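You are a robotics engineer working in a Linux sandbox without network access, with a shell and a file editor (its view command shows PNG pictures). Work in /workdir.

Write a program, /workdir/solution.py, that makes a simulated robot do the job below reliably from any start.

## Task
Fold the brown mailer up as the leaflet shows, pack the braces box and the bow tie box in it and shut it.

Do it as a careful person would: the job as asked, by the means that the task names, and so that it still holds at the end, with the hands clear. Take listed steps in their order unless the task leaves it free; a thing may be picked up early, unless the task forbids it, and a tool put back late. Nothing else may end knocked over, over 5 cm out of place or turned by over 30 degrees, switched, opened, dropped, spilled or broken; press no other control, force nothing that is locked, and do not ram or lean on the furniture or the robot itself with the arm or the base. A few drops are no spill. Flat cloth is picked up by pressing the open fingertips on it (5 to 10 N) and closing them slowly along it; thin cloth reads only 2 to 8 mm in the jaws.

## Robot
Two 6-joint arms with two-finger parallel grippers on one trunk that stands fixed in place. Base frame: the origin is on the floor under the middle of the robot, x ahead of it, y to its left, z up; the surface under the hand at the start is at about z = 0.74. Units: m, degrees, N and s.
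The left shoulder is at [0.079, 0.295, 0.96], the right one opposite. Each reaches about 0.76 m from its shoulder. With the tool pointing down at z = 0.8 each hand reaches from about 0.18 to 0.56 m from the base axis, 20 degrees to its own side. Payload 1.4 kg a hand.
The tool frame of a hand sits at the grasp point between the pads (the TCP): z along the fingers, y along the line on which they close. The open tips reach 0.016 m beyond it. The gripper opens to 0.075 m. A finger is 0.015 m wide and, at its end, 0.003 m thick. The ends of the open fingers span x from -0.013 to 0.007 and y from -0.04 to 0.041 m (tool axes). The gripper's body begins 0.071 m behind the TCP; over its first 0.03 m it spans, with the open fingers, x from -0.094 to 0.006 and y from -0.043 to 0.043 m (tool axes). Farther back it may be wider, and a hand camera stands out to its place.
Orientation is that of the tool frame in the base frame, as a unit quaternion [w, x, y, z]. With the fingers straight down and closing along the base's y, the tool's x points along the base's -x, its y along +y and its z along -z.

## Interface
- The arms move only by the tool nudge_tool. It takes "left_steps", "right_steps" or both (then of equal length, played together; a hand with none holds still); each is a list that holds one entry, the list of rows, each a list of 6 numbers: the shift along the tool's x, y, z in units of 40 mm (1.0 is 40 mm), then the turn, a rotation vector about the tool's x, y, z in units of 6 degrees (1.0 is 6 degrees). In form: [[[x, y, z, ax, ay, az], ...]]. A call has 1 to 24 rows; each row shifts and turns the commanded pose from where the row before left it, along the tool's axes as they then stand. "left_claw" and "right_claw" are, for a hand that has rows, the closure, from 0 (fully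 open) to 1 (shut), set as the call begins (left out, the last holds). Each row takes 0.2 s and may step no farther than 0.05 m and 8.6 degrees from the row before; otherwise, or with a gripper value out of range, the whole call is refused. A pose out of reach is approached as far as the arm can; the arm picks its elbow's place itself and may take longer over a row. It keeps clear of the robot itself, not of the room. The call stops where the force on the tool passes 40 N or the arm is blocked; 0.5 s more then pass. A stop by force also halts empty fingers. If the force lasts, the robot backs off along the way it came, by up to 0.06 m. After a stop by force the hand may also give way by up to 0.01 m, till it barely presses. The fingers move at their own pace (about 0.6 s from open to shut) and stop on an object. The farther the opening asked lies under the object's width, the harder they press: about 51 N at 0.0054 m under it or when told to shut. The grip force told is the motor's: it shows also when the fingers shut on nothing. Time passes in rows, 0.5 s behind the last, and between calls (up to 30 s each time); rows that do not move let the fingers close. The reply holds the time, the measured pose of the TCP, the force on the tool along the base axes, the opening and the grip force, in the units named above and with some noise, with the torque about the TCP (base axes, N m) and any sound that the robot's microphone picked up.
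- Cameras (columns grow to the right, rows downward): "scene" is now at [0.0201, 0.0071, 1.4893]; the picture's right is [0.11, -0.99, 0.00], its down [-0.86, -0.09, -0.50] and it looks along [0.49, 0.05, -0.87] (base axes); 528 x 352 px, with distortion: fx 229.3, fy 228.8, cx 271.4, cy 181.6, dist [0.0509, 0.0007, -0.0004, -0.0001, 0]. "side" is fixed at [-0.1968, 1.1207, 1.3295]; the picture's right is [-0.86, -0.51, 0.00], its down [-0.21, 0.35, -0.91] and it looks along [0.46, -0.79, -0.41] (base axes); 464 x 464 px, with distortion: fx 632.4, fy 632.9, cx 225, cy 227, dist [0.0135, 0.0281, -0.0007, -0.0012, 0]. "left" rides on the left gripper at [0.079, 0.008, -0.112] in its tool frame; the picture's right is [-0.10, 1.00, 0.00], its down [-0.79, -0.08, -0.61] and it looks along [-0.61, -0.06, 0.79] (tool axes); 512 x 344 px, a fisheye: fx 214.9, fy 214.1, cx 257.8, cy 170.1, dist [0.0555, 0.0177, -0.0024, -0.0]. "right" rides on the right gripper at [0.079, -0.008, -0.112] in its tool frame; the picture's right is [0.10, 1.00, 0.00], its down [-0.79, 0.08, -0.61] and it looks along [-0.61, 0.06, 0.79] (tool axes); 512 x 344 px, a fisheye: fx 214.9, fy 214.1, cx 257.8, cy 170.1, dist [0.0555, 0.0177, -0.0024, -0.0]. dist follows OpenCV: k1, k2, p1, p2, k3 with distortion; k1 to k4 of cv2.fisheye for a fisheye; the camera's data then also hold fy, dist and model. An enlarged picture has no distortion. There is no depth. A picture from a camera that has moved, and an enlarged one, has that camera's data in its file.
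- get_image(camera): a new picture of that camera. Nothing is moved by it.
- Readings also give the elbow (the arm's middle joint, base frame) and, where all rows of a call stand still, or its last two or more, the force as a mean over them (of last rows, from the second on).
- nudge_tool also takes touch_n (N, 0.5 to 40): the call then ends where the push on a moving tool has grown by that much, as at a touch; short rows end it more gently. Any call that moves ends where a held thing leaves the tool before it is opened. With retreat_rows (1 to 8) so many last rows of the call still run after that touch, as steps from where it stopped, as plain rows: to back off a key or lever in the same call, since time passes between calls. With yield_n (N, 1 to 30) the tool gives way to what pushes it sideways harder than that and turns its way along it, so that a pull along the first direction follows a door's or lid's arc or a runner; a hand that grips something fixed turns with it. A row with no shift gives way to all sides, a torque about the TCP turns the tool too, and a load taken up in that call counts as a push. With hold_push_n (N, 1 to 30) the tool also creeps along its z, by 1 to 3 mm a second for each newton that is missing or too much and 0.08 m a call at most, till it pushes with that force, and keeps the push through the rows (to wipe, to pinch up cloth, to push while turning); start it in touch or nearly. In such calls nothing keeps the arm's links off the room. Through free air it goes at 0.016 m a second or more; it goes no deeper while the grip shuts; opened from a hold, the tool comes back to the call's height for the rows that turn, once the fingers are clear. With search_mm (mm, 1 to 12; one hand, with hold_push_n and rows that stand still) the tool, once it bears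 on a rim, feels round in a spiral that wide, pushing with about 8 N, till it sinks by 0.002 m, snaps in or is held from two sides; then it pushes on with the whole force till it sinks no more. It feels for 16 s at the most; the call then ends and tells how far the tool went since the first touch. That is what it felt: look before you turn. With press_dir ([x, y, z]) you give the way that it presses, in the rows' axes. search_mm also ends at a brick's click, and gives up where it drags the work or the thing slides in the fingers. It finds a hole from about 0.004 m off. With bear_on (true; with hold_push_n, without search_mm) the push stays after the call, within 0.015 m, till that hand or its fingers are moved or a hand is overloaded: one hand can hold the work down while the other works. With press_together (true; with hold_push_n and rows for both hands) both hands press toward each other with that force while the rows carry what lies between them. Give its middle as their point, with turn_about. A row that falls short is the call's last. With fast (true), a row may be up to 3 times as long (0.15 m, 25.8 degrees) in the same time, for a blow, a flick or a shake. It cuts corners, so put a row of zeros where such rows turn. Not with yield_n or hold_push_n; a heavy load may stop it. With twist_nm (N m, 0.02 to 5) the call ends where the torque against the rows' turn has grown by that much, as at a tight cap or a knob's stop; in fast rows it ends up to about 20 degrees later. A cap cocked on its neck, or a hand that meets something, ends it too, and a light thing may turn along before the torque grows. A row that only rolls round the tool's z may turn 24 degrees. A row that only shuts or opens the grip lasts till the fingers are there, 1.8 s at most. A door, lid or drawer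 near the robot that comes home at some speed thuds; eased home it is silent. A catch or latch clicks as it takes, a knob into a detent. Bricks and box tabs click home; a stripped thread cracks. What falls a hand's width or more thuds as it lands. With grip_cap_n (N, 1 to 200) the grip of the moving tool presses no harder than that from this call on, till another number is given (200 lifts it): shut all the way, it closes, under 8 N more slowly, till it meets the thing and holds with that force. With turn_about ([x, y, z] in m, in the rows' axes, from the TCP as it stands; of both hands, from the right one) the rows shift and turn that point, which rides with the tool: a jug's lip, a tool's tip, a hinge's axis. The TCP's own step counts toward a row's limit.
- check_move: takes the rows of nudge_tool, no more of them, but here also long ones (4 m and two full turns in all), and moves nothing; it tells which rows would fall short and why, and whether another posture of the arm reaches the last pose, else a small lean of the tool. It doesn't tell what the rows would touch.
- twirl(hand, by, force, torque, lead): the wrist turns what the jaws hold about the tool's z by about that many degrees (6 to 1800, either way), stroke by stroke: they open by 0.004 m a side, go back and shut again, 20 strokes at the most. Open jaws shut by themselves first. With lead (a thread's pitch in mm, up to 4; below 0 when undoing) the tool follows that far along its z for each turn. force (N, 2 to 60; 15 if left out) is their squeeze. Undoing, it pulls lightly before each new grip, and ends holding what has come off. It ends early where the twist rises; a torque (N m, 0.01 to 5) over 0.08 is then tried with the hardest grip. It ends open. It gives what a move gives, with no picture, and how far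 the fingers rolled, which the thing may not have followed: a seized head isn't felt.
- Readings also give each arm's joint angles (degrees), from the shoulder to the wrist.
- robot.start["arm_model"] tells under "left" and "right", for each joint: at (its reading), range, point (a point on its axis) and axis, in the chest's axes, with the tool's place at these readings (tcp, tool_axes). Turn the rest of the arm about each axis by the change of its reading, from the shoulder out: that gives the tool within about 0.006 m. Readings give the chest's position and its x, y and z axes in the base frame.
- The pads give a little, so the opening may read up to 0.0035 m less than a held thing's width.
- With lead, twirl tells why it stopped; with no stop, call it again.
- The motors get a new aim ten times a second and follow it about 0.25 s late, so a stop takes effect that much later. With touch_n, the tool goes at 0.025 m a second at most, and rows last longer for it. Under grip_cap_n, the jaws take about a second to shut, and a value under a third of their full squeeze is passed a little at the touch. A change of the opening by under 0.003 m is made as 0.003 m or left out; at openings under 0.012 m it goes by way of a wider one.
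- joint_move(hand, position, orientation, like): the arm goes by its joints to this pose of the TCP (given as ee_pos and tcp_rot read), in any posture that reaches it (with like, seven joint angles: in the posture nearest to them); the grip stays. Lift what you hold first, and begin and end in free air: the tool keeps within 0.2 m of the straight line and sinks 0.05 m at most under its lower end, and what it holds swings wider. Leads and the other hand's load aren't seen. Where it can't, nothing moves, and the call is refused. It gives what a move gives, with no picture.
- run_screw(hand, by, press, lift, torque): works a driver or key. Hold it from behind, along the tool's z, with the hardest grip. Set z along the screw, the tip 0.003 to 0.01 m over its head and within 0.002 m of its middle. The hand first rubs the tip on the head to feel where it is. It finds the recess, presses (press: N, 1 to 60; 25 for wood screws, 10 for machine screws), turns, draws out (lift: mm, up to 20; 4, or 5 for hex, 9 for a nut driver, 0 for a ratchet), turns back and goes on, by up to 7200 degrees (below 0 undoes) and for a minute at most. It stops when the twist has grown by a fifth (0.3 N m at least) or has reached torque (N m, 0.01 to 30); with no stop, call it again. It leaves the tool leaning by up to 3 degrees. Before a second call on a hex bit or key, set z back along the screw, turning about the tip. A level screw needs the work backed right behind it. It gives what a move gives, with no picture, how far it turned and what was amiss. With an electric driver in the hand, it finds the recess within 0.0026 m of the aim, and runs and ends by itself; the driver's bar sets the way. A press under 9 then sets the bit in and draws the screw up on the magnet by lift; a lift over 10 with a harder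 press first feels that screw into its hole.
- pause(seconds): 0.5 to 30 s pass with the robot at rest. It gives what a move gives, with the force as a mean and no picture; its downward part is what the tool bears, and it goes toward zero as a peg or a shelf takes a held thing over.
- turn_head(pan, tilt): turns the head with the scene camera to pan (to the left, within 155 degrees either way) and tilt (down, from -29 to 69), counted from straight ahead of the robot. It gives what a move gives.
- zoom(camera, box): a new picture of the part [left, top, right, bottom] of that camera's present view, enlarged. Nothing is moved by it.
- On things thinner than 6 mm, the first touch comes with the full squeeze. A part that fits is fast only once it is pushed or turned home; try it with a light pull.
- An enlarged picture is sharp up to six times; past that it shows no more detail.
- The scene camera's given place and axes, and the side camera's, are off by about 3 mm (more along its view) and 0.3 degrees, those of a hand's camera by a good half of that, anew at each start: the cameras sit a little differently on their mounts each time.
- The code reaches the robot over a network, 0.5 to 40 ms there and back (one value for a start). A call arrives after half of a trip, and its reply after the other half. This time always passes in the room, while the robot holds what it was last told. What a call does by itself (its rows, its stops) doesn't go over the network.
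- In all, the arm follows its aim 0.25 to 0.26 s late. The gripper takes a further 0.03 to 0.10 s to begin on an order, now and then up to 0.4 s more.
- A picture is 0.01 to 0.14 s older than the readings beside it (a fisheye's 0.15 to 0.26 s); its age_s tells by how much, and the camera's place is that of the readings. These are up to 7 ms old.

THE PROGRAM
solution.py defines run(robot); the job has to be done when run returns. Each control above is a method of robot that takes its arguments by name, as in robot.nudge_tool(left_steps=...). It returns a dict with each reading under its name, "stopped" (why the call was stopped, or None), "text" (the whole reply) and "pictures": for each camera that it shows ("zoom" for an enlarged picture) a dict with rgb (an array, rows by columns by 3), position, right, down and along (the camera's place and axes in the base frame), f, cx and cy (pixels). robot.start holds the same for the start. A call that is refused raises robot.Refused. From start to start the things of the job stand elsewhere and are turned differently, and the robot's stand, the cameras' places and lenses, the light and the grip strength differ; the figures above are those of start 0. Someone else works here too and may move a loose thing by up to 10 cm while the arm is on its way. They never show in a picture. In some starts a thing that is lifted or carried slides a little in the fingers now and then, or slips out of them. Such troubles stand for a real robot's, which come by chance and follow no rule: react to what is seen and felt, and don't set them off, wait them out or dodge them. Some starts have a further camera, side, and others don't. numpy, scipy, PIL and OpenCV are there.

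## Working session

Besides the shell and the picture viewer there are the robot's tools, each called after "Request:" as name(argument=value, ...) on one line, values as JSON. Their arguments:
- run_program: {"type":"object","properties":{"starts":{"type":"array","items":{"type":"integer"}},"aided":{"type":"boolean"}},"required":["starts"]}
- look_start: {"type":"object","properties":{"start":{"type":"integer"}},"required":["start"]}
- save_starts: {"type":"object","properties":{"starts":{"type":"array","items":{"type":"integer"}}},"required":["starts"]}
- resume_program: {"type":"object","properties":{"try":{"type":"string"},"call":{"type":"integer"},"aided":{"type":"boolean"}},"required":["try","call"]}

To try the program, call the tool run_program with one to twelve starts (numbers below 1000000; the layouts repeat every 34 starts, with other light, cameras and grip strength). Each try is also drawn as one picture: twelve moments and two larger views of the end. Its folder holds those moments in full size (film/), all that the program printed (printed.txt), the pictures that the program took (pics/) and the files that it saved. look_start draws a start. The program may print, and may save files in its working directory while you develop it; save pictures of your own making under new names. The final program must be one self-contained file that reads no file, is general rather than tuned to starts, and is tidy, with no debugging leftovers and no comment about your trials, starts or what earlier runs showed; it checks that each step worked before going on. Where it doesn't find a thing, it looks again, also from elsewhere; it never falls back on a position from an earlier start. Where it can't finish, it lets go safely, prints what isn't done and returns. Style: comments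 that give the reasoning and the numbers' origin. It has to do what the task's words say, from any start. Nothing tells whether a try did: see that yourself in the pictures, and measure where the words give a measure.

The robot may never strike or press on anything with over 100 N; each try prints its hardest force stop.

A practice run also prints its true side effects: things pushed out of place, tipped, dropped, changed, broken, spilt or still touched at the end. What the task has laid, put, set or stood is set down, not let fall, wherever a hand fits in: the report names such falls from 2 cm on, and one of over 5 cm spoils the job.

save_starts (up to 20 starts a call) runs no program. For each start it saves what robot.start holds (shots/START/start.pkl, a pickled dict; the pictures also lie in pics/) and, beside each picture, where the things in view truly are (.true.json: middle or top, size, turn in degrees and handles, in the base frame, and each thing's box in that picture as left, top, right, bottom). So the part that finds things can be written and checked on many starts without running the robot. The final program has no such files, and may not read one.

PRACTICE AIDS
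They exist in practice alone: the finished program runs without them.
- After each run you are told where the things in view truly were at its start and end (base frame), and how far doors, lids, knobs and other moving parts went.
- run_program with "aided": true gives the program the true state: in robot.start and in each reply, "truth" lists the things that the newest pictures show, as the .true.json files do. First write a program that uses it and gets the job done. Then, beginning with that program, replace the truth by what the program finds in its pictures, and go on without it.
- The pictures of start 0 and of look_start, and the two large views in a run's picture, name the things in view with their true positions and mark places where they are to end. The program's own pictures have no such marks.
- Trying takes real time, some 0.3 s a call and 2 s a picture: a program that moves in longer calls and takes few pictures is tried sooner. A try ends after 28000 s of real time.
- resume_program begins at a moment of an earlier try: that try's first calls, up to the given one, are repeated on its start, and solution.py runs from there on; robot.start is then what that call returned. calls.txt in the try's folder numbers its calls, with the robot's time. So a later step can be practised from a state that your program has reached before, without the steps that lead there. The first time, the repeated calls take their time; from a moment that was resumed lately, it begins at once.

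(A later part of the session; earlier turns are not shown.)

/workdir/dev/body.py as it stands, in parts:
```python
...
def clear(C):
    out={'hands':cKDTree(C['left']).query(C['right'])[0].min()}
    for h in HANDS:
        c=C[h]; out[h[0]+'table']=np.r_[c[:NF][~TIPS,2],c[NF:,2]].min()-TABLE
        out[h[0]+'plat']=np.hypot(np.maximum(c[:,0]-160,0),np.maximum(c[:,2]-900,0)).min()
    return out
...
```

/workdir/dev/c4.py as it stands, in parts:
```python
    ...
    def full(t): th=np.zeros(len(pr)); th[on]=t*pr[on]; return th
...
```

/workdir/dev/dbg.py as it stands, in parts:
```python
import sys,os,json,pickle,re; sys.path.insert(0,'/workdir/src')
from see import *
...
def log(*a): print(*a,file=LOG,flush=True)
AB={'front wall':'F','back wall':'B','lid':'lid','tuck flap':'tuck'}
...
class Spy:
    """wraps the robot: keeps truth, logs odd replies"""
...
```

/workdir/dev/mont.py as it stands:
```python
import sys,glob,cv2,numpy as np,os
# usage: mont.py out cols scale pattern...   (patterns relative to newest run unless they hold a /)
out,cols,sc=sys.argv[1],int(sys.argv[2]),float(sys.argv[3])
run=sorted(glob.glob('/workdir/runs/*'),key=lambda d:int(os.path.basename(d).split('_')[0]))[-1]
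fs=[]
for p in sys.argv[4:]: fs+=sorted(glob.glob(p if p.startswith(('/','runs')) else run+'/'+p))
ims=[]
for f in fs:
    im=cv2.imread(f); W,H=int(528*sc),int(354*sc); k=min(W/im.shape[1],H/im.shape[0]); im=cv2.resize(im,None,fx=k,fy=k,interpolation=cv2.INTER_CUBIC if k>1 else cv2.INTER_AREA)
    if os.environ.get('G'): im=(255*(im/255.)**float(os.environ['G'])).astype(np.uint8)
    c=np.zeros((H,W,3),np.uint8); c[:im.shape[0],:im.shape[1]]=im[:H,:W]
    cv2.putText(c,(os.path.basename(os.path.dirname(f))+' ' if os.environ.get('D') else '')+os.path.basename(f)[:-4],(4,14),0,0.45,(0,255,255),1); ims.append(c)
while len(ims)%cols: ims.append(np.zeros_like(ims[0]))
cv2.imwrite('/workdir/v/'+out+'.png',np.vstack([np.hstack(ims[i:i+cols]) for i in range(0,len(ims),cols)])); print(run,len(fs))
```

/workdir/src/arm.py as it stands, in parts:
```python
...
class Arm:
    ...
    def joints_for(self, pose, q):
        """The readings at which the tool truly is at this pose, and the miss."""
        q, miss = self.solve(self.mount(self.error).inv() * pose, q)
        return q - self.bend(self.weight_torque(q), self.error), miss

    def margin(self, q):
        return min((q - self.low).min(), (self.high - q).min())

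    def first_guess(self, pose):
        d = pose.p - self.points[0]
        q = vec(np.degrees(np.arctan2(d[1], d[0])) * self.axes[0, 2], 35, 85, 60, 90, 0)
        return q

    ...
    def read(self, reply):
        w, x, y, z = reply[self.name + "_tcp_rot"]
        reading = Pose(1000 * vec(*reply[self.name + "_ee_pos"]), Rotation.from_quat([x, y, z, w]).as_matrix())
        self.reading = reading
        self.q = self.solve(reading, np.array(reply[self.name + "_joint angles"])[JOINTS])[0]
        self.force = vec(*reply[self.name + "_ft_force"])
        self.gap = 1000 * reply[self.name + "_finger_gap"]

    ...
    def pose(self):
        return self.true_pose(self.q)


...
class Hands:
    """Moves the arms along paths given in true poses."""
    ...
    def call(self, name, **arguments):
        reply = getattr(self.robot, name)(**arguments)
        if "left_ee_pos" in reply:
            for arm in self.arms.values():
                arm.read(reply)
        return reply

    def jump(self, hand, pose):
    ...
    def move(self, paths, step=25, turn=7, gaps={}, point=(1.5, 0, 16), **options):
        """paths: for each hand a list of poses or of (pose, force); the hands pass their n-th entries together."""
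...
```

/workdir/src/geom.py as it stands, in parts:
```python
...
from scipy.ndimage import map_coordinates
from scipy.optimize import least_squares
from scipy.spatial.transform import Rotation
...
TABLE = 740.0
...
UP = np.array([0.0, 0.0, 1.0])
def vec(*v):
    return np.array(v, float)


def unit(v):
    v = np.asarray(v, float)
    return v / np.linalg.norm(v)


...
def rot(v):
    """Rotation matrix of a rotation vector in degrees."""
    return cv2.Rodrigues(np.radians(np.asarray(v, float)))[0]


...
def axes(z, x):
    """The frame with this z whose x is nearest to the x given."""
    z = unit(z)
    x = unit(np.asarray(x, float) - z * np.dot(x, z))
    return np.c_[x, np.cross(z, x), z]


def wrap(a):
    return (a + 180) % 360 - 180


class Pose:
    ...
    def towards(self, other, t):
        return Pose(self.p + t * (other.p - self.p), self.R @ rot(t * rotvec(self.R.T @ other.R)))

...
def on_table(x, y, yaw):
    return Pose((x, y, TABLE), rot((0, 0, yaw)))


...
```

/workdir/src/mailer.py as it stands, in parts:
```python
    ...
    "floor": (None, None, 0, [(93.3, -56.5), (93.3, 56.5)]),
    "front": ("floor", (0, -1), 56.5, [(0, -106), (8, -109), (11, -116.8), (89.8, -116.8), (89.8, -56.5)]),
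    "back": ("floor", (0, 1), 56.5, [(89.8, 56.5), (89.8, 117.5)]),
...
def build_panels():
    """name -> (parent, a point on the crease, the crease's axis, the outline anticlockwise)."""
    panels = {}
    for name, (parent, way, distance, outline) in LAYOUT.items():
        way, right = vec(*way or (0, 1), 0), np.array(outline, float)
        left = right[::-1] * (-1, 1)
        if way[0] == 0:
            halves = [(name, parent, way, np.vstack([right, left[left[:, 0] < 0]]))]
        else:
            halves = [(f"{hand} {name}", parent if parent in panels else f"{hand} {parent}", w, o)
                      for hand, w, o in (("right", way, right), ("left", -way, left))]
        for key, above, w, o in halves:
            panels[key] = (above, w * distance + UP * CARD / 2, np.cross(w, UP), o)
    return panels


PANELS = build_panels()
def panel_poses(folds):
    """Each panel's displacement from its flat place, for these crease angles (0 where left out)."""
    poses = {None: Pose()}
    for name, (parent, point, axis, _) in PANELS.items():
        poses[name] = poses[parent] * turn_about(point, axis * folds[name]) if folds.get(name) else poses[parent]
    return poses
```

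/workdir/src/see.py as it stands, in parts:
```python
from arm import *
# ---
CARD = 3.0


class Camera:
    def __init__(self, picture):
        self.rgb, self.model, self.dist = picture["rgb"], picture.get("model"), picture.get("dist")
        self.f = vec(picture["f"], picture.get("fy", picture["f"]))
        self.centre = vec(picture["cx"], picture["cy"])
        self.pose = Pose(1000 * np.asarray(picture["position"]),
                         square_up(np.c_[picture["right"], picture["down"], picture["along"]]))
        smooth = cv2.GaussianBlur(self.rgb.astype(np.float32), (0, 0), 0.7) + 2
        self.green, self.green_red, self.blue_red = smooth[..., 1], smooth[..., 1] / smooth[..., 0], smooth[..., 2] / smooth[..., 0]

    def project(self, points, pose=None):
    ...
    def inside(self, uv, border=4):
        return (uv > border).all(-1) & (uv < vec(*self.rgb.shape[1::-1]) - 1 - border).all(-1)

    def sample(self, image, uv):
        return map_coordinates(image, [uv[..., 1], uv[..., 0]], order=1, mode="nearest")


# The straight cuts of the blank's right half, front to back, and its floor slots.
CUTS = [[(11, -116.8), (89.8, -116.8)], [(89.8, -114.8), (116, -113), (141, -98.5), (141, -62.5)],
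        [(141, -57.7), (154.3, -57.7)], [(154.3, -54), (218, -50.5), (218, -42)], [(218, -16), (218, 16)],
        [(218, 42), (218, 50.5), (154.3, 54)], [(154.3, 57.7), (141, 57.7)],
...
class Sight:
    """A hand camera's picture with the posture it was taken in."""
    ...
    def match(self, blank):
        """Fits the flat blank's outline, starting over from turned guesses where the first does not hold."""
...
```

```bash
cd /workdir; ls shots/*/pics/000_side.png | wc -l; G=0.7 python3 dev/mont.py m 3 1.2 /workdir/shots/{0,2,33}/pics/000_scene.png $(ls /workdir/shots/*/pics/000_side.png | head -3)
```

```text
34
/workdir/runs/037_start33 6
```

View /workdir/v/m.png

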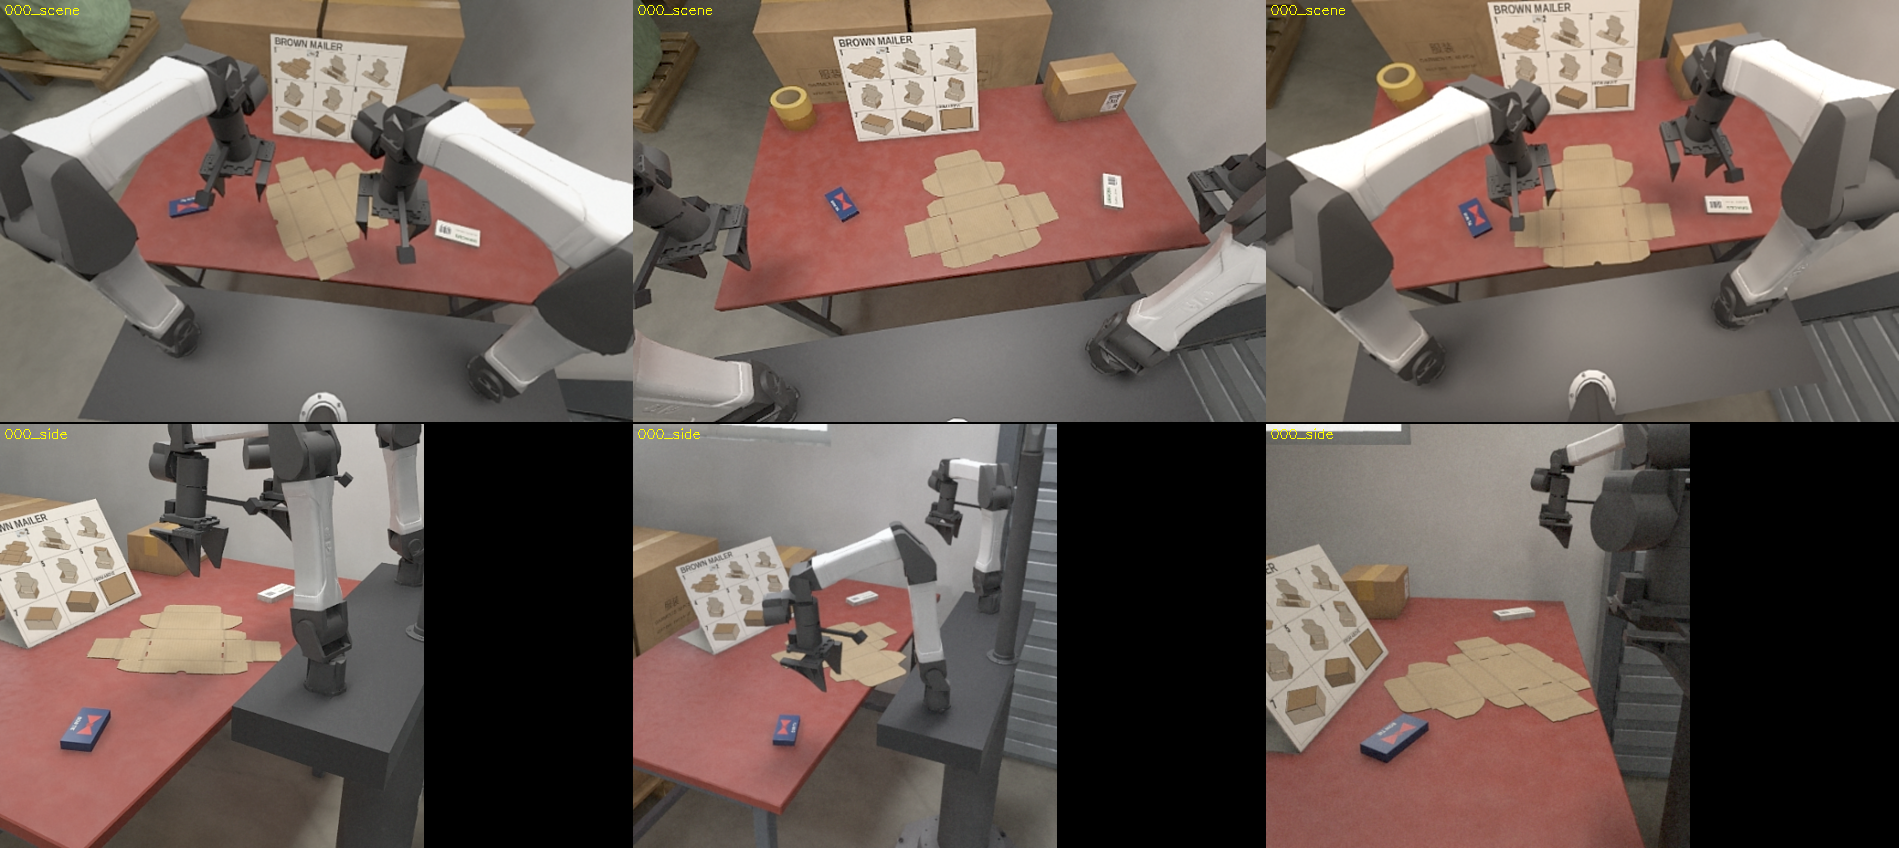

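```bash
cd /workdir; sed -i 's/np.hypot(np.maximum(c\[:,0\]-160,0),np.maximum(c\[:,2\]-900,0))/np.hypot(np.maximum(c[:,0]-160,0),np.maximum(np.abs(c[:,2]-867)-33,0))/g' dev/body.py
cat > /tmp/c1.py <<'EOF'
import sys,pickle,json; sys.path.insert(0,'/workdir/dev')
from body import *
np.set_printoptions(precision=2,suppress=True,linewidth=200)
S={}
for n in range(34):
    s=pickle.load(open(f'/workdir/shots/{n}/start.pkl','rb')); T={t['name']:t for t in json.load(open(f'/workdir/shots/{n}/pics/000_scene.true.json'))}
    for cn in ('scene','left','right'):
        T={t['name']:t for t in json.load(open(f'/workdir/shots/{n}/pics/000_{cn}.true.json'))}
        c=Camera(s['pictures'][cn]); im=cv2.GaussianBlur(c.rgb.astype(np.float32),(0,0),0.7)+2
        def col(P):
            uv=c.project(P); uv=uv[c.inside(uv)].astype(int)
            if len(uv)<10: return None
            p=im[uv[:,1],uv[:,0]]; return np.median(np.c_[p[:,1]/p[:,0],p[:,2]/p[:,1],p[:,0],p[:,1],p[:,2]],0)
        g=np.stack(np.meshgrid(np.linspace(-.4,.4,9),np.linspace(-.3,.3,5),0),-1).reshape(-1,3)
        for k in ('brown mailer','braces box','bow tie box'):
            if k in T:
                t=T[k]; v=col((1000*g*t['size'])@rot((0,0,t['yaw'])).T+1000*vec(*t['centre'][:2],t['foot_top_z'][1]))
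                if v is not None: S.setdefault((cn=='scene',k),[]).append(v)
        p=im.reshape(-1,3); p=p[(p[:,1]/p[:,0]<0.62)&(p[:,2]/p[:,1]>0.8)]
        if len(p)>500: S.setdefault((cn=='scene','table'),[]).append(np.median(np.c_[p[:,1]/p[:,0],p[:,2]/p[:,1],p],0))
for k,v in sorted(S.items()): print(k,len(v)); print(np.percentile(v,[0,15,50,85,100],axis=0).T.round(2).tolist())
EOF
python3 /tmp/c1.py; G=0.8 python3 dev/mont.py m 4 0.9 /workdir/shots/{1,5,9,14,22,27}/pics/000_{left,right}.png
```

```text
/workdir/runs/037_start33 12Traceback (most recent call last):
  File "/tmp/c1.py", line 6, in <module>
    s=pickle.load(open(f'/workdir/shots/{n}/start.pkl','rb')); T={t['name']:t for t in json.load(open(f'/workdir/shots/{n}/pics/000_scene.true.json'))}
                                                                  ~^^^^^^^^
TypeError: string indices must be integers, not 'str'
```

View /workdir/v/m.png

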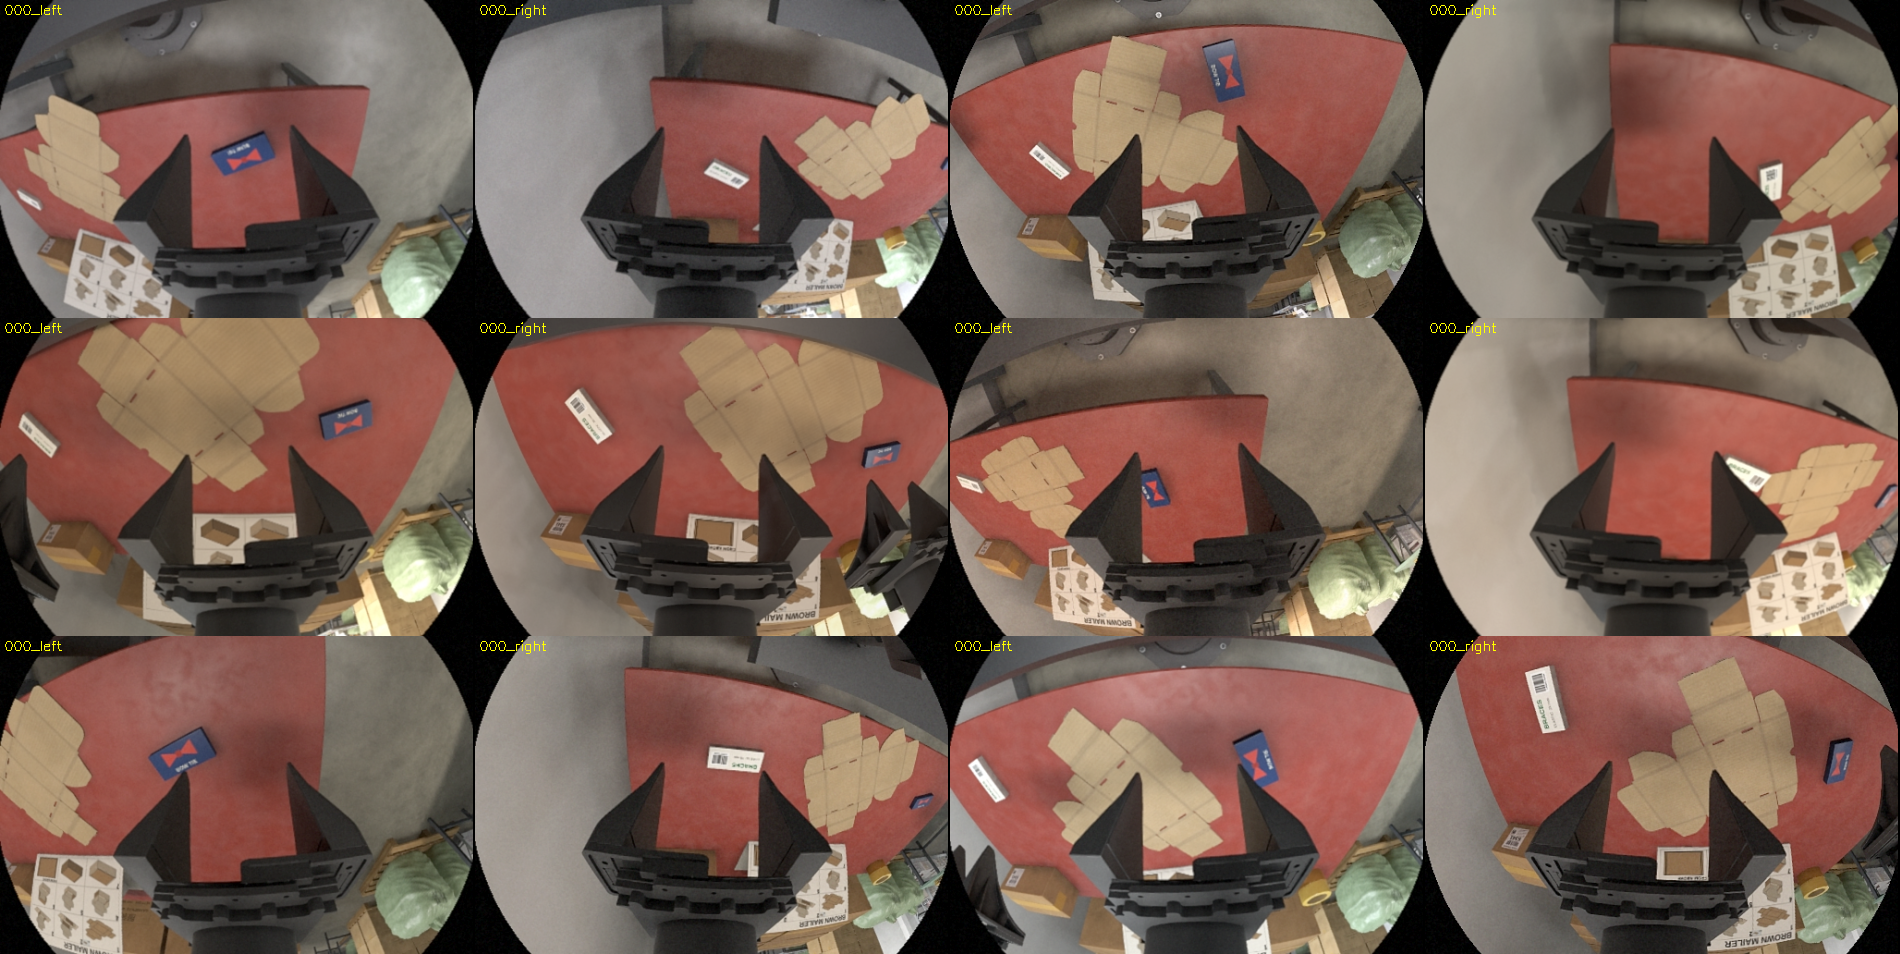

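```bash
cd /workdir; sed -i "s/_scene.true.json'))}/_scene.true.json'))['things']}/; s/_{cn}.true.json'))}/_{cn}.true.json'))['things']}/" /tmp/c1.py; python3 /tmp/c1.py
```

```text
(False, 'bow tie box') 63
[[0.44, 0.53, 0.79, 1.0, 1.11], [0.74, 0.88, 1.17, 1.42, 1.61], [22.24, 49.11, 84.06, 149.37, 172.21], [17.02, 46.92, 66.08, 79.95, 131.06], [14.61, 45.48, 77.34, 98.05, 122.2]]
(False, 'braces box') 64
[[0.44, 0.71, 0.94, 0.99, 1.02], [0.79, 0.87, 0.93, 0.98, 1.01], [21.48, 135.66, 198.75, 234.25, 249.49], [21.12, 68.74, 195.35, 227.64, 249.97], [20.82, 57.71, 172.63, 216.84, 242.99]]
(False, 'brown mailer') 68
[[0.76, 0.79, 0.82, 0.85, 0.94], [0.64, 0.69, 0.73, 0.77, 0.88], [46.44, 152.57, 176.16, 192.77, 233.3], [34.55, 123.02, 142.05, 157.61, 195.11], [31.01, 91.85, 101.84, 119.42, 159.49]]
(False, 'table') 68
[[0.44, 0.47, 0.48, 0.51, 0.56], [0.81, 0.83, 0.87, 0.91, 0.95], [112.21, 130.56, 144.32, 161.77, 189.55], [49.89, 61.84, 68.01, 77.97, 90.99], [42.07, 54.14, 59.78, 66.68, 81.3]]
(True, 'bow tie box') 34
[[0.68, 0.8, 0.87, 1.02, 1.15], [1.17, 1.3, 1.42, 1.48, 1.61], [49.01, 54.29, 67.5, 90.22, 99.88], [43.18, 48.83, 55.27, 67.63, 74.33], [59.25, 69.93, 78.78, 96.23, 112.09]]
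(True, 'braces box') 34
[[0.91, 0.93, 0.98, 1.0, 1.04], [0.86, 0.9, 0.94, 0.97, 1.01], [167.35, 190.42, 215.86, 239.54, 248.21], [169.29, 182.14, 206.77, 235.27, 247.02], [147.68, 171.09, 191.8, 220.65, 243.88]]
(True, 'brown mailer') 34
[[0.77, 0.79, 0.82, 0.85, 0.88], [0.65, 0.7, 0.72, 0.75, 0.81], [121.76, 143.69, 162.16, 180.82, 218.93], [98.96, 114.67, 133.2, 150.38, 187.34], [71.12, 85.65, 95.15, 114.72, 146.47]]
(True, 'table') 34
[[0.43, 0.46, 0.48, 0.5, 0.52], [0.81, 0.84, 0.87, 0.91, 0.96], [113.19, 121.45, 131.0, 152.79, 167.43], [50.61, 57.16, 62.4, 73.31, 83.62], [44.33, 49.68, 54.85, 62.01, 76.81]]
```

```bash
cd /workdir; python3 - <<'EOF'
import re
s=open('src/mailer.py').read()
s=s.replace('[(0, -106), (8, -109), (11, -116.8), (89.8, -116.8), (89.8, -56.5)]','[(89.8, -116.8), (89.8, -56.5)]').replace('np.vstack([right, left[left[:, 0] < 0]])','np.vstack([right, left])')
s+='''

def slab(outline, thickness):
    """Points round the lower and upper rim of a convex plate, close enough to follow a fisheye's bending."""
    outline = np.asarray(outline, float)
    rim = np.vstack([np.linspace(a, b, int(np.linalg.norm(b - a) / 40) + 1, endpoint=False)
                     for a, b in zip(outline, np.roll(outline, -1, 0))])
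    return np.vstack([np.c_[rim, np.full(len(rim), z)] for z in (0, thickness)])


PLATES = {name: slab(panel[3], CARD) for name, panel in PANELS.items()}


def mailer_shape(folds):
    poses = panel_poses(folds)
    return [poses[name] * plate for name, plate in PLATES.items()]


# The two things to pack: length, width and height.
GOODS = {"braces box": (120, 52, 18), "bow tie box": (110, 55, 18)}


def goods_shape(name):
    length, width, height = GOODS[name]
    return [slab(np.array([(1, 1), (-1, 1), (-1, -1), (1, -1)]) * (length / 2, width / 2), height)]
'''
open('src/mailer.py','w').write(s)
s=open('src/see.py').read()
s=s.replace('''from arm import *
# ---
CARD = 3.0

''','''from arm import *
from mailer import *
# ---
def ramp(value, zero, one):
    return np.clip((value - zero) / (one - zero), 0, 1)

''')
s=s.replace('''        self.green, self.green_red, self.blue_red = smooth[..., 1], smooth[..., 1] / smooth[..., 0], smooth[..., 2] / smooth[..., 0]
''','''        red, self.green, blue = smooth.transpose(2, 0, 1)
        self.green_red, self.blue_red, blue_green = self.green / red, blue / red, blue / self.green
        # Ratios of channels do not change with the light. Green to red is about 0.5 on the table, 0.8 on the
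        # card and 1.0 on white; blue to green is 0.7 on the card, 0.9 on white and 1.4 on the blue box.
        self.table = ramp(self.green_red, 0.68, 0.58)
        other, table_green = 1 - self.table, np.average(self.green, weights=self.table + 1e-6)
        self.looks_like = {"mailer": other * ramp(blue_green, 0.9, 0.83) * ramp(self.green_red, 1, 0.93),
                           "braces box": other * ramp(blue_green, 0.78, 0.85) * ramp(self.green / table_green, 1.1, 1.5),
                           "bow tie box": other * ramp(blue_green, 1.02, 1.15)}
''')
s=s.replace('''

# The straight cuts''','''
    def cover(self, shape, pose):
        """The share of each pixel that a shape, a list of convex solids, covers at this pose."""
        mask = np.zeros(self.green.shape, np.uint8)
        uv = np.clip(self.project(pose * np.vstack(shape)), -2000, 2000)
        for part in np.split((16 * uv).astype(np.int32), np.cumsum([len(s) for s in shape[:-1]], dtype=int)):
            cv2.fillConvexPoly(mask, cv2.convexHull(part), 255, cv2.LINE_AA, 4)
        return mask.astype(np.float32) / 255

    def plan(self, image, height):
        """The picture laid out on a level plane, on the grid of PLAN."""
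        uv = self.project(np.c_[PLAN.reshape(-1, 2), np.full(PLAN[..., 0].size, height)]).reshape(PLAN.shape)
        return self.sample(image, uv) * self.inside(uv, 1)

    def search(self, name, shape):
        """Where a flat thing lies: the place at which most of its top has its colour and most of its rim is table."""
        height, best = TABLE + shape[0][:, 2].max(), (0, None)
        own, table = self.plan(self.looks_like[name], height), self.plan(self.table, height)
        half = int(max(np.hypot(*s[:, :2].T).max() for s in shape) / GRID) + 7
        own, table = (np.pad(layer, half).astype(np.float32) for layer in (own, table))
        for yaw in range(0, 360 if len(shape) > 1 else 180, 6):
            top = np.zeros((2 * half + 1, 2 * half + 1), np.float32)
            for part in shape:
                cells = np.round((part @ rot(yaw * UP).T)[:, 1::-1] / GRID + half).astype(np.int32)
                cv2.fillConvexPoly(top, cv2.convexHull(cells), 1)
            rim = cv2.dilate(top, np.ones((11, 11))) - cv2.dilate(top, np.ones((3, 3)))
            score = (cv2.matchTemplate(own - table / 4, top / top.sum(), cv2.TM_CCORR).clip(0)
                     * cv2.matchTemplate(table, rim / rim.sum(), cv2.TM_CCORR))
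            if score.max() > best[0]:
                best = score.max(), on_table(*PLAN[np.unravel_index(score.argmax(), score.shape)], yaw)
        return best

    def fit(self, name, place, guess, steps):
        """The numbers for which place(numbers), a shape and its pose, covers most of the thing and least table."""
        gain, guess, steps = self.looks_like[name] - self.table, np.array(guess, float), np.array(steps, float)
        for size in (1, 0.3):
            simplex = size * np.vstack([np.zeros(len(guess)), np.eye(len(guess))])
            result = minimize(lambda x: -np.vdot(gain, self.cover(*place(guess + x * steps))), simplex[0],
                              method="Nelder-Mead", options=dict(initial_simplex=simplex, xatol=0.02, fatol=3))
            guess = guess + result.x * steps
        return guess


GRID = 4
PLAN = np.stack(np.meshgrid(np.arange(100., 900, GRID), np.arange(-800., 800, GRID), indexing="ij"), -1)

# The straight cuts''')
open('src/see.py','w').write(s)
s=open('src/geom.py').read().replace('import least_squares','import least_squares, minimize'); open('src/geom.py','w').write(s)
EOF
cat > /tmp/c2.py <<'EOF'
import sys,pickle,json,time; sys.path.insert(0,'/workdir/dev')
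from body import *
np.set_printoptions(precision=1,suppress=True,linewidth=200)
t0=time.time()
for n in range(34):
    s=pickle.load(open(f'/workdir/shots/{n}/start.pkl','rb')); T={t['name']:t for t in json.load(open(f'/workdir/shots/{n}/pics/000_scene.true.json'))['things']}
    c=Camera(s['pictures']['scene']); o=f'{n:2d}'
    for k,sh in [('mailer',mailer_shape({}))]+[(k,goods_shape(k)) for k in GOODS]:
        sc,P=c.search(k,sh); x=c.fit(k,lambda x:(sh,on_table(*x)),[*P.p[:2],P.yaw],(6,6,3)); t=T.get('brown mailer' if k=='mailer' else k)
        if t: e=x-(*(1000*vec(*t['centre'][:2])),t['yaw']); e[2]=wrap(e[2]) if k=='mailer' else wrap(2*e[2])/2
        o+=f' | {sc:.2f} '+(' '.join(f'{v:4.0f}' for v in e) if t else 'hidden')
    print(o)
print(time.time()-t0)
EOF
python3 /tmp/c2.py
```

```text
 0 | 0.64    4    5   -0 | 0.91    7    1    0 | 0.45   13   11    1
 1 | 0.77    8    0    1 | 0.89   16   -2    1 | 0.74   10    1   -1
 2 | 0.94   -4    3    0 | 0.95   -3    5   -1 | 0.66   -1    2    0
 3 | 0.63   -1   -0    0 | 0.93    2    1   -0 | 0.73    2   -1   -3
 4 | 0.48   -3   -1    0 | 0.94    1   -1    0 | 0.66    2    2    3
 5 | 0.67   -6    3    0 | 0.96   -4    4   -0 | 0.59   -4    1    0
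 6 | 0.55   -3   -3   -0 | 0.96   -1   -5   -2 | 0.72    6   -6   -0
 7 | 0.79    1    0    1 | 0.89    5   -4    0 | 0.61    3    2    2
 8 | 0.75   -2   -1    0 | 0.95   -1   -3   -0 | 0.67    3    3    1
 9 | 0.48   -5    2    0 | 0.97   -2    3    0 | 0.53    3   -1    0
10 | 0.94   -2    6   -0 | 0.96    2    5    1 | 0.69    1    7   -6
11 | 0.62   -1    2   -1 | 0.96    4    0   -0 | 0.62    8    9    2
12 | 0.74   -8   -1    0 | 0.94   -3   -4    0 | 0.72   -4    4    0
13 | 0.54   -1    0    0 | 0.94    4    1    1 | 0.41    4   -7    2
14 | 0.95    2   11    1 | 0.91    4   10    1 | 0.59    3   12    5
15 | 0.65   -1   -2    0 | 0.51  155  585   86 | 0.73    2   -4   -2
16 | 0.43   -1    1   -1 | 0.95    1   -2    0 | 0.58    6   -2    1
17 | 0.43   -3   -4    0 | 0.71   -1   -2   -0 | 0.53    0   -7   -1
18 | 0.91    6   -4   -0 | 0.62   11   -5    1 | 0.64   10   -2    4
19 | 0.57   -1    4   -0 | 0.94    2    4   -0 | 0.67    6    6   -3
20 | 0.52   -1    2   -1 | 0.81    0    4    1 | 0.64    8    3    1
21 | 0.94    2    8   -0 | 0.96    6    8   -0 | 0.28    4    5   -3
22 | 0.75    3   -3   -0 | 0.94   11   -7   -1 | 0.70    7    3    0
23 | 0.46   -1    0    1 | 0.97   -0    2    0 | 0.68   -0   -0   -0
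24 | 0.54   -1    1    0 | 0.89    1   -3   -0 | 0.57    1    1    2
25 | 0.57    8    1   -0 | 0.39   11   -0   -1 | 0.74    9    1    0
26 | 0.62    4   -0    0 | 0.96    8    2    0 | 0.60    7    1   -2
27 | 0.55    1    1    0 | 0.90    2    1   -0 | 0.62    2    2    0
28 | 0.92    3    5   -1 | 0.66    4    2    1 | 0.67    3    4   -1
29 | 0.77    1    5    0 | 0.94    4    5   -0 | 0.69    4    3   -2
30 | 0.55    3   -4    0 | 0.61    8   -2   -1 | 0.60   10   -2    4
31 | 0.88   -4   -2   -0 | 0.96    1   -4   -1 | 0.53    6    0   -3
32 | 0.87   -0   -3    0 | 0.69    4   -1   -0 | 0.61    3   -2   -1
33 | 0.70   -2   -1   -0 | 0.96    3   -1   -0 | 0.60    4   -4    0
12.987195491790771
```

```bash
cd /workdir; cat > dev/harness.py <<'EOF'
import sys,os,pickle,re,builtins; sys.path[:0]=['/workdir/src','/workdir/dev']
import dbg
from dbg import log,Spy,start_no
import job
from job import *
def drive(robot,steps,resume=None):
    """steps: names of Job methods or functions of the job; resume=(try,checkpoint)"""
    r=Spy(robot); builtins.log=log; builtins.R=r
    if resume:
        n,j=pickle.load(open(f'/workdir/runs/{resume[0]}/ck_{resume[1]}.pkl','rb')); r.n=n; j.hands.robot=r
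        if 'dry' in os.getcwd(): robot.load(j)
    else: j=Job(r)
    builtins.J=j
    for st in steps:
        f,a=(st[0],st[1:]) if isinstance(st,tuple) else (st,())
        name='_'.join([f if isinstance(f,str) else f.__name__,*map(str,a)]).replace(' ','')
        try: getattr(j,f)(*a) if isinstance(f,str) else f(j,*a)
        except Stopped as e:
            import traceback; log('STOPPED',name,e,[f'{x.name}:{x.lineno}' for x in traceback.extract_tb(e.__traceback__)][1:-1]); 
            if 'dry' in os.getcwd(): print('STOPPED',name,e,[f'{x.name}:{x.lineno}' for x in traceback.extract_tb(e.__traceback__)][1:-1])
            return
        j.hands.robot=None; pickle.dump((r.n,j),open(f'ck_{name}.pkl','wb')); j.hands.robot=r
        log('==',name,'call',r.n,'t',round(r.last.get('time',0)))
def T(*ks):
    t=R.T.get('brown mailer')
    return (f"[{t['centre'][0]*1000:.0f},{t['centre'][1]*1000:.0f},{t['centre'][2]*1000-741:.0f} y{t['yaw']:.0f} t{t['tilt']}] " if t else '')+' '.join(f"{k}={R.a(k):.0f}" for k in ks if any(dbg.AB.get(n)==k for n in R.T))
def snap(name,cam='side',P=(0,0,50),rad=170):
    if 'dry' not in os.getcwd(): R.snap(cam,None if cam in HANDS else J.box*vec(*P),rad,name)
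builtins.T=T; builtins.snap=snap
EOF
cat > src/job.py <<'EOF'
from see import *
# ---
TIP = vec(1.5, 0, 16)  # the middle of the finger ends, in the tool's frame
SIDE = {"left": -1, "right": 1}  # the sign of each hand's side in the mailer's frame
OTHER = {"left": "right", "right": "left"}
DOWN = np.diag([-1.0, 1.0, -1.0])


class Job:
    def __init__(self, robot):
        self.hands, self.folds, self.scene_error, self.goods = Hands(robot), {}, Pose(), {}
        self.arms = self.hands.arms

    def rest(self, *hands):
        for hand in hands or HANDS:
            self.hands.jump(hand, Pose((260, -420 * SIDE[hand], 1020), DOWN))

    def scene(self, around=None, radius=0):
        """A picture from the head, enlarged to this radius around a point if one is given."""
        if around is None:
            self.wide = cam = Camera(self.hands.call("get_image", camera="scene")["pictures"]["scene"])
        else:
            (u, v), (rows, columns) = self.wide.project(around)[0], self.wide.green.shape
            r = radius * self.wide.f[0] / np.linalg.norm(around - self.wide.pose.p)
            window = np.clip([u - 1.3 * r, v - r, u + 1.3 * r, v + r], 0, [columns, rows] * 2)
            cam = Camera(self.hands.call("zoom", camera="scene", box=window.tolist())["pictures"]["zoom"])
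        cam.pose = self.scene_error * cam.pose
        return cam

    def track(self, *creases):
        """Measures where the mailer is now, and the angles of the creases named."""
        cam = self.scene(self.box * (0, 50, 30), 250)

        def place(x):
            return mailer_shape({**self.folds, **dict(zip(creases, x[3:]))}), on_table(*x[:3])

        guess = [*self.box.p[:2], self.box.yaw] + [self.folds.get(c, 0) for c in creases]
        x = cam.fit("mailer", place, guess, [8, 8, 3] + [10] * len(creases))
        self.box = on_table(*x[:3])
        self.folds.update(zip(creases, x[3:]))
        log('  track', x, T())  # DEV

    def survey(self):
        self.rest()
        self.hands.call("turn_head", pan=0, tilt=60)
        cam = self.scene()
        score, self.box = cam.search("mailer", mailer_shape({}))
        self.track()

    def viewpoints(self, arm, count):
        """Poses over the blank from which the hand's camera sees it, as unlike each other as can be."""
        found = []
        for dx, dy in ((-60, 60), (40, 60), (-60, -40), (40, -40), (0, 0)):
            for yaw in range(-160, 161, 40):
                for tilt in ((0, 0, 0), (0, 35, 0), (35, 0, 0), (-35, 0, 0), (0, -25, 0)):
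                    pose = Pose(self.box.p + (dx, dy * arm.side, 110), rot(yaw * UP) @ DOWN @ rot(tilt))
                    eye, sight = pose * (79, 0, -112), pose.R @ (-0.61, 0, 0.79)
                    spot = eye + sight * (TABLE - eye[2]) / min(sight[2], -0.01)
                    if sight[2] < -0.55 and np.linalg.norm(spot - self.box * (0, 30, 0)) < 120 and (pose * (-44, 0, -190))[0] > 240:
                        q, miss = arm.joints_for(pose, arm.first_guess(pose))
                        if miss < 1 and arm.margin(q) > 8:
                            found.append((q, pose))
        spread = np.array([q for q, _ in found]) * (2, 2, 2, 1, 1, 0.5)
        chosen = [np.linalg.norm(spread - spread.mean(0), axis=1).argmin()]
        while len(chosen) < count:
            chosen.append(np.linalg.norm(spread[:, None] - spread[chosen], axis=2).min(1).argmax())
        return [found[i][1] for i in sorted(chosen, key=lambda i: found[i][0][5])]

    def calibrate(self):
        sights = []
        for hand, arm in self.arms.items():
            for pose in self.viewpoints(arm, 8):
                self.hands.jump(hand, pose)
                self.hands.call("pause", seconds=0.5)
                sight = Sight(arm, self.hands.call("get_image", camera=hand)["pictures"][hand])
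                if sight.match(self.box):
                    sights.append(sight)
            self.rest(hand)
        box, cost = calibrate(self.arms, sights, self.box)
        log('  cal', len(sights), cost, box.p, box.yaw)  # DEV
        self.scene_error, self.box = box * self.box.inv() * self.scene_error, box
        self.rest()

    def way(self, hand, point, tilt=0, yaw=0, roll=0, push=(0, 0, 0), finger=0):
        """A waypoint in the mailer's frame, given for the right hand and mirrored for the left.

        The tool stands on the point with its camera toward the robot, rolls about itself, tilts toward its own
        side and swings toward the robot by yaw. finger is how far outward of the middle the point of the tool lies.
        """
        s = SIDE[hand]
        R = self.box.R @ rot((0, 0, -s * yaw)) @ rot((0, s * tilt, 0)) @ rot((0, 0, s * roll)) @ axes(-UP, (0, -1, 0))
        tip = self.box * (vec(*point) * (s, 1, 1))
        return Pose(tip - R @ (TIP - (0, s * finger, 0)), R), self.box.R @ (vec(*push) * (s, 1, 1))

    def go(self, hand, *ways, gap=None, **options):
        return self.hands.move({hand: list(ways)}, gaps={} if gap is None else {hand: gap}, **options)
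EOF
cat > solution.py <<'EOF'
import sys; sys.path.insert(0,'/workdir/dev')
from harness import *
def dragtest(j):
    for f,d,a,gap in ((6,(0,25),0,0),(6,(10,0),10,0),(12,(0,-25),-10,0),(3,(0,20),15,0),(8,(0,0),-15,20)):
        B=j.box; G=on_table(B.p[0]+d[0],B.p[1]+d[1],B.yaw+a)
        def W(h,b,z,f=0):
            R=rot((0,0,25*SIDE[h]))@rot((0,-25,0))@DOWN
            return Pose(b*(85*SIDE[h],0,z)-R@TIP,R),-f*UP
        j.hands.move({h:[W(h,B,100),W(h,B,12)] for h in HANDS},gaps={h:gap for h in HANDS},step=40)
        j.hands.move({h:[W(h,B,3),W(h,B,3,f)]+[W(h,B.towards(G,t),3,f) for t in (.25,.5,.75,1,1)] for h in HANDS},step=8)
        log(f,d,a,gap,'tips',[G.inv()*(j.arms[h].pose*TIP) for h in HANDS],'goal',G.p,G.yaw)
        j.hands.move({h:[W(h,G,3),W(h,G,20),W(h,G,100)] for h in HANDS})
        j.rest(); j.box=G; j.track()
def run(robot): drive(robot,['survey','calibrate',dragtest])
EOF
```

```text
(no output)
```

Request:
run_program(starts=[33], aided=true)

```text
start 33: the program ran to its end; ended at 104 s after 87 calls; force stops 0; side effects: none; picture: runs/038_start33/film.png
truly, at the start (base frame, m): brown mailer middle [0.35, -0.066, 0.741], turned -94.0 degrees; braces box middle [0.349, -0.449, 0.749], turned 81.0 degrees; brown mailer inside top [0.354, -0.066, 0.743], turned -94.0 degrees; bow tie box middle [0.418, 0.261, 0.749], turned -157.0 degrees; brown mailer right inner wall middle [0.336, -0.256, 0.741], turned to 0.0 degrees (shut 90.0, open 0.0); brown mailer left wall top middle [0.362, 0.092, 0.741], turned to 0.0 degrees (shut 90.0, open 0.0); brown mailer left outer wall middle [0.359, 0.058, 0.741], turned to -0.0 degrees (shut 90.0, open 0.0); brown mailer left front ear middle [0.273, 0.055, 0.741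], turned to -0.0 degrees (shut 90.0, open 0.0); brown mailer right wall top middle [0.338, -0.223, 0.741], turned to 0.0 degrees (shut 90.0, open 0.0); brown mailer left inner wall middle [0.364, 0.125, 0.741], turned to 0.0 degrees (shut 90.0, open 0.0); brown mailer right outer wall middle [0.341, -0.189, 0.741], turned to -0.0 degrees (shut 90.0, open 0.0); brown mailer right back ear middle [0.427, -0.187, 0.741], turned to 0.0 degrees (shut 90.0, open 0.0); brown mailer left back ear middle [0.444, 0.042, 0.741], turned to 0.0 degrees (shut 90.0, open 0.0); brown mailer right front ear middle [0.256, -0.174, 0.741], turned to -0.0 degrees (shut 90.0, open 0.0); brown mailer front wall middle [0.263, -0.059, 0.741], turned to -0.0 degrees (shut 90.0, open 0.0); brown mailer back wall middle [0.437, -0.072, 0.741], turned to -0.0 degrees (shut 90.0, open 0.0)
truly, at the end (base frame, m): brown mailer middle [0.361, -0.06, 0.742], turned -95.0 degrees; braces box middle [0.349, -0.449, 0.749], turned 81.0 degrees; brown mailer inside top [0.365, -0.06, 0.743], turned -95.0 degrees; bow tie box middle [0.418, 0.261, 0.749], turned -157.0 degrees; brown mailer right inner wall middle [0.345, -0.25, 0.742], turned to -0.0 degrees (shut 90.0, open 0.0); brown mailer right wall top middle [0.348, -0.217, 0.742], turned to 0.0 degrees (shut 90.0, open 0.0); brown mailer right front ear middle [0.266, -0.167, 0.742], turned to 0.0 degrees (shut 90.0, open 0.0); brown mailer right outer wall middle [0.35, -0.184, 0.742], turned to -0.0 degrees (shut 90.0, open 0.0); brown mailer right back ear middle [0.437, -0.182, 0.742], turned to 0.0 degrees (shut 90.0, open 0.0); brown mailer left inner wall middle [0.377, 0.13, 0.742], turned to 0.0 degrees (shut 90.0, open 0.0);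 brown mailer left wall top middle [0.374, 0.097, 0.742], turned to 0.0 degrees (shut 90.0, open 0.0)
truly, parts that move: brown mailer right inner wall turns from 90 (shut) to 0 (open) degrees: 0 at the start, 0 to 0 on the way, -0 at the end; brown mailer left wall top turns from 90 (shut) to 0 (open) degrees: 0 at the start, 0 to 0 on the way, 0 at the end; brown mailer left outer wall turns from 90 (shut) to 0 (open) degrees: -0 at the start, -0 to 0.1 on the way, 0 at the end; brown mailer left front ear turns from 90 (shut) to 0 (open) degrees: -0 at the start, -0 to -0 on the way, 0 at the end; brown mailer right wall top turns from 90 (shut) to 0 (open) degrees: 0 at the start, 0 to 0 on the way, 0 at the end; brown mailer left inner wall turns from 90 (shut) to 0 (open) degrees: 0 at the start, 0 to 0 on the way, 0 at the end; brown mailer right outer wall turns from 90 (shut) to 0 (open) degrees: -0 at the start, -0 to 0.1 on the way, -0 at the end; brown mailer right back ear turns from 90 (shut) to 0 (open) degrees: 0 at the start, 0 to 0 on the way, 0 at the end
```

```bash
cd /workdir; dev/L
```

```text
  track [349.6 -67.5 -94.3] [350,-66,0 y-94 t0] 
== survey call 5 t 2
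  cal 16 32.91497133553737 [354.7 -68.  740. ] -94.64256854920438
== calibrate call 57 t 49
6 (0, 25) 0 0 tips [array([-69.1,   4. ,   2.5]), array([104.4,  -1.4,   2.3])] goal [354.7 -43.  740. ] -94.64256854920438
  track [356.9 -60.2 -94.7] [352,-58,0 y-94 t0] 
6 (10, 0) 10 0 tips [array([-84.3,   4.5,   2. ]), array([ 85.9, -27.2,   0.9])] goal [366.9 -60.2 740. ] -84.69078979837134
  track [358.8 -60.  -94.1] [354,-58,1 y-94 t0] 
12 (0, -25) -10 0 tips [array([-106.2,  -22. ,   -0.1]), array([79.9, -0.9,  2.4])] goal [358.8 -85.  740. ] -104.14967284310536
  track [360.6 -63.3 -94.7] [355,-61,1 y-94 t0] 
3 (0, 20) 15 0 tips [array([-77. ,   8.1,   3.4]), array([100.8, -27.1,   1.1])] goal [360.6 -43.3 740. ] -79.7074882881092
  track [362.  -60.8 -94.1] [357,-58,1 y-94 t0] 
8 (0, 0) -15 20 tips [array([-84.3, -20.8,   0.2]), array([83.5,  6.6,  3.1])] goal [362.  -60.8 740. ] -109.06100454338562
  track [366.4 -62.2 -95.3] [361,-60,1 y-95 t0] 
== dragtest call 87 t 104
```

```bash
cd /workdir; cat > solution.py <<'EOF'
import sys; sys.path.insert(0,'/workdir/dev')
from harness import *
def dragtest(j):
    for f,d,a,mu,lean in ((5,(0,50),0,0.6,0),(5,(0,-50),0,0.6,0),(5,(0,0),25,0.6,0),(5,(0,0),-25,1.0,0),(10,(40,0),0,0.8,0),(3,(-40,0),0,0.8,0),(5,(30,30),0,0.8,20),(5,(-30,0),0,0.8,20)):
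        B=j.box; G=on_table(B.p[0]+d[0],B.p[1]+d[1],B.yaw+a)
        def W(h,b,z,f=0,mu=0):
            R=rot((0,0,25*SIDE[h]))@rot((0,-lean,0))@DOWN; p=(85*SIDE[h],0,z)
            return Pose(b*p-R@TIP,R),f*(mu*unit(G*p-B*p)-UP)
        j.hands.move({h:[W(h,B,100),W(h,B,12)] for h in HANDS},gaps={h:0 for h in HANDS},step=40)
        j.hands.move({h:[W(h,B,3),W(h,B,3,f)] for h in HANDS},step=8)
        log(f,d,a,mu,lean); S=lambda b:[np.r_[b.inv()*(j.arms[h].pose*TIP)-(85*SIDE[h],0,3),j.arms[h].force] for h in HANDS]
        log('   ',*S(B))
        for ts in ((.1,.25,.5),(.75,1)):
            j.hands.move({h:[W(h,B.towards(G,t),3,f,mu) for t in ts] for h in HANDS},step=6); log('   ',*S(B.towards(G,ts[-1])))
        j.hands.move({h:[W(h,G,3),W(h,G,20),W(h,G,100)] for h in HANDS})
        j.rest(); j.box=G; log('   goal',G.p,G.yaw); j.track()
def run(robot): drive(robot,[dragtest],('038_start33','calibrate'))
EOF
```

```text
(no output)
```

Request:
resume_program(try="038_start33", call=57, aided=true)

```text
start 33: the program ran to its end; ended at 147 s after 64 calls; force stops 0; side effects: none; picture: runs/039_start33/film.png
truly, at the start (base frame, m): brown mailer middle [0.35, -0.066, 0.741], turned -94.0 degrees; braces box middle [0.349, -0.449, 0.749], turned 81.0 degrees; brown mailer inside top [0.354, -0.066, 0.743], turned -94.0 degrees; bow tie box middle [0.418, 0.261, 0.749], turned -157.0 degrees; brown mailer right inner wall middle [0.336, -0.256, 0.741], turned to 0.0 degrees (shut 90.0, open 0.0); brown mailer left wall top middle [0.362, 0.092, 0.741], turned to 0.0 degrees (shut 90.0, open 0.0); brown mailer left outer wall middle [0.359, 0.058, 0.741], turned to -0.0 degrees (shut 90.0, open 0.0); brown mailer left front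 ear middle [0.273, 0.055, 0.741], turned to -0.0 degrees (shut 90.0, open 0.0); brown mailer right wall top middle [0.338, -0.223, 0.741], turned to 0.0 degrees (shut 90.0, open 0.0); brown mailer left inner wall middle [0.364, 0.125, 0.741], turned to 0.0 degrees (shut 90.0, open 0.0); brown mailer right outer wall middle [0.341, -0.189, 0.741], turned to -0.0 degrees (shut 90.0, open 0.0); brown mailer right back ear middle [0.427, -0.187, 0.741], turned to 0.0 degrees (shut 90.0, open 0.0); brown mailer left back ear middle [0.444, 0.042, 0.741], turned to 0.0 degrees (shut 90.0, open 0.0); brown mailer right front ear middle [0.256, -0.174, 0.741], turned to -0.0 degrees (shut 90.0, open 0.0); brown mailer front wall middle [0.263, -0.059, 0.741], turned to -0.0 degrees (shut 90.0, open 0.0); brown mailer back wall middle [0.437, -0.072, 0.741], turned to -0.0 degrees (shut 90.0, open 0.0)
truly, at the end (base frame, m): brown mailer middle [0.365, -0.041, 0.741], turned -102.0 degrees; braces box middle [0.349, -0.449, 0.749], turned 81.0 degrees; brown mailer inside top [0.369, -0.041, 0.743], turned -102.0 degrees; bow tie box middle [0.418, 0.261, 0.749], turned -157.0 degrees; brown mailer right inner wall middle [0.326, -0.228, 0.742], turned to 0.0 degrees (shut 90.0, open 0.0); brown mailer right wall top middle [0.333, -0.195, 0.742], turned to 0.0 degrees (shut 90.0, open 0.0); brown mailer right outer wall middle [0.34, -0.162, 0.742], turned to 0.0 degrees (shut 90.0, open 0.0); brown mailer right front ear middle [0.258, -0.136, 0.742], turned to 0.0 degrees (shut 90.0, open 0.0); brown mailer right back ear middle [0.426, -0.17, 0.742], turned to 0.0 degrees (shut 90.0, open 0.0); brown mailer left inner wall middle [0.403, 0.147, 0.742], turned to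 -0.0 degrees (shut 90.0, open 0.0); brown mailer left front ear middle [0.304, 0.089, 0.742], turned to 0.0 degrees (shut 90.0, open 0.0); brown mailer left wall top middle [0.396, 0.114, 0.742], turned to -0.0 degrees (shut 90.0, open 0.0); brown mailer right lid wing middle [0.513, -0.178, 0.742], turned to 0.0 degrees (shut 90.0, open 0.0)
truly, parts that move: brown mailer right inner wall turns from 90 (shut) to 0 (open) degrees: 0 at the start, 0 to 0 on the way, 0 at the end; brown mailer left wall top turns from 90 (shut) to 0 (open) degrees: 0 at the start, 0 to 0 on the way, -0 at the end; brown mailer left outer wall turns from 90 (shut) to 0 (open) degrees: -0 at the start, -0 to -0 on the way, 0 at the end; brown mailer left front ear turns from 90 (shut) to 0 (open) degrees: -0 at the start, -0 to -0 on the way, 0 at the end; brown mailer right wall top turns from 90 (shut) to 0 (open) degrees: 0 at the start, 0 to 0 on the way, 0 at the end; brown mailer left inner wall turns from 90 (shut) to 0 (open) degrees: 0 at the start, 0 to 0 on the way, -0 at the end; brown mailer right outer wall turns from 90 (shut) to 0 (open) degrees: -0 at the start, -0 to -0 on the way, 0 at the end; brown mailer right back ear turns from 90 (shut) to 0 (open) degrees: 0 at the start, 0 to 0 on the way, 0 at the end
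```

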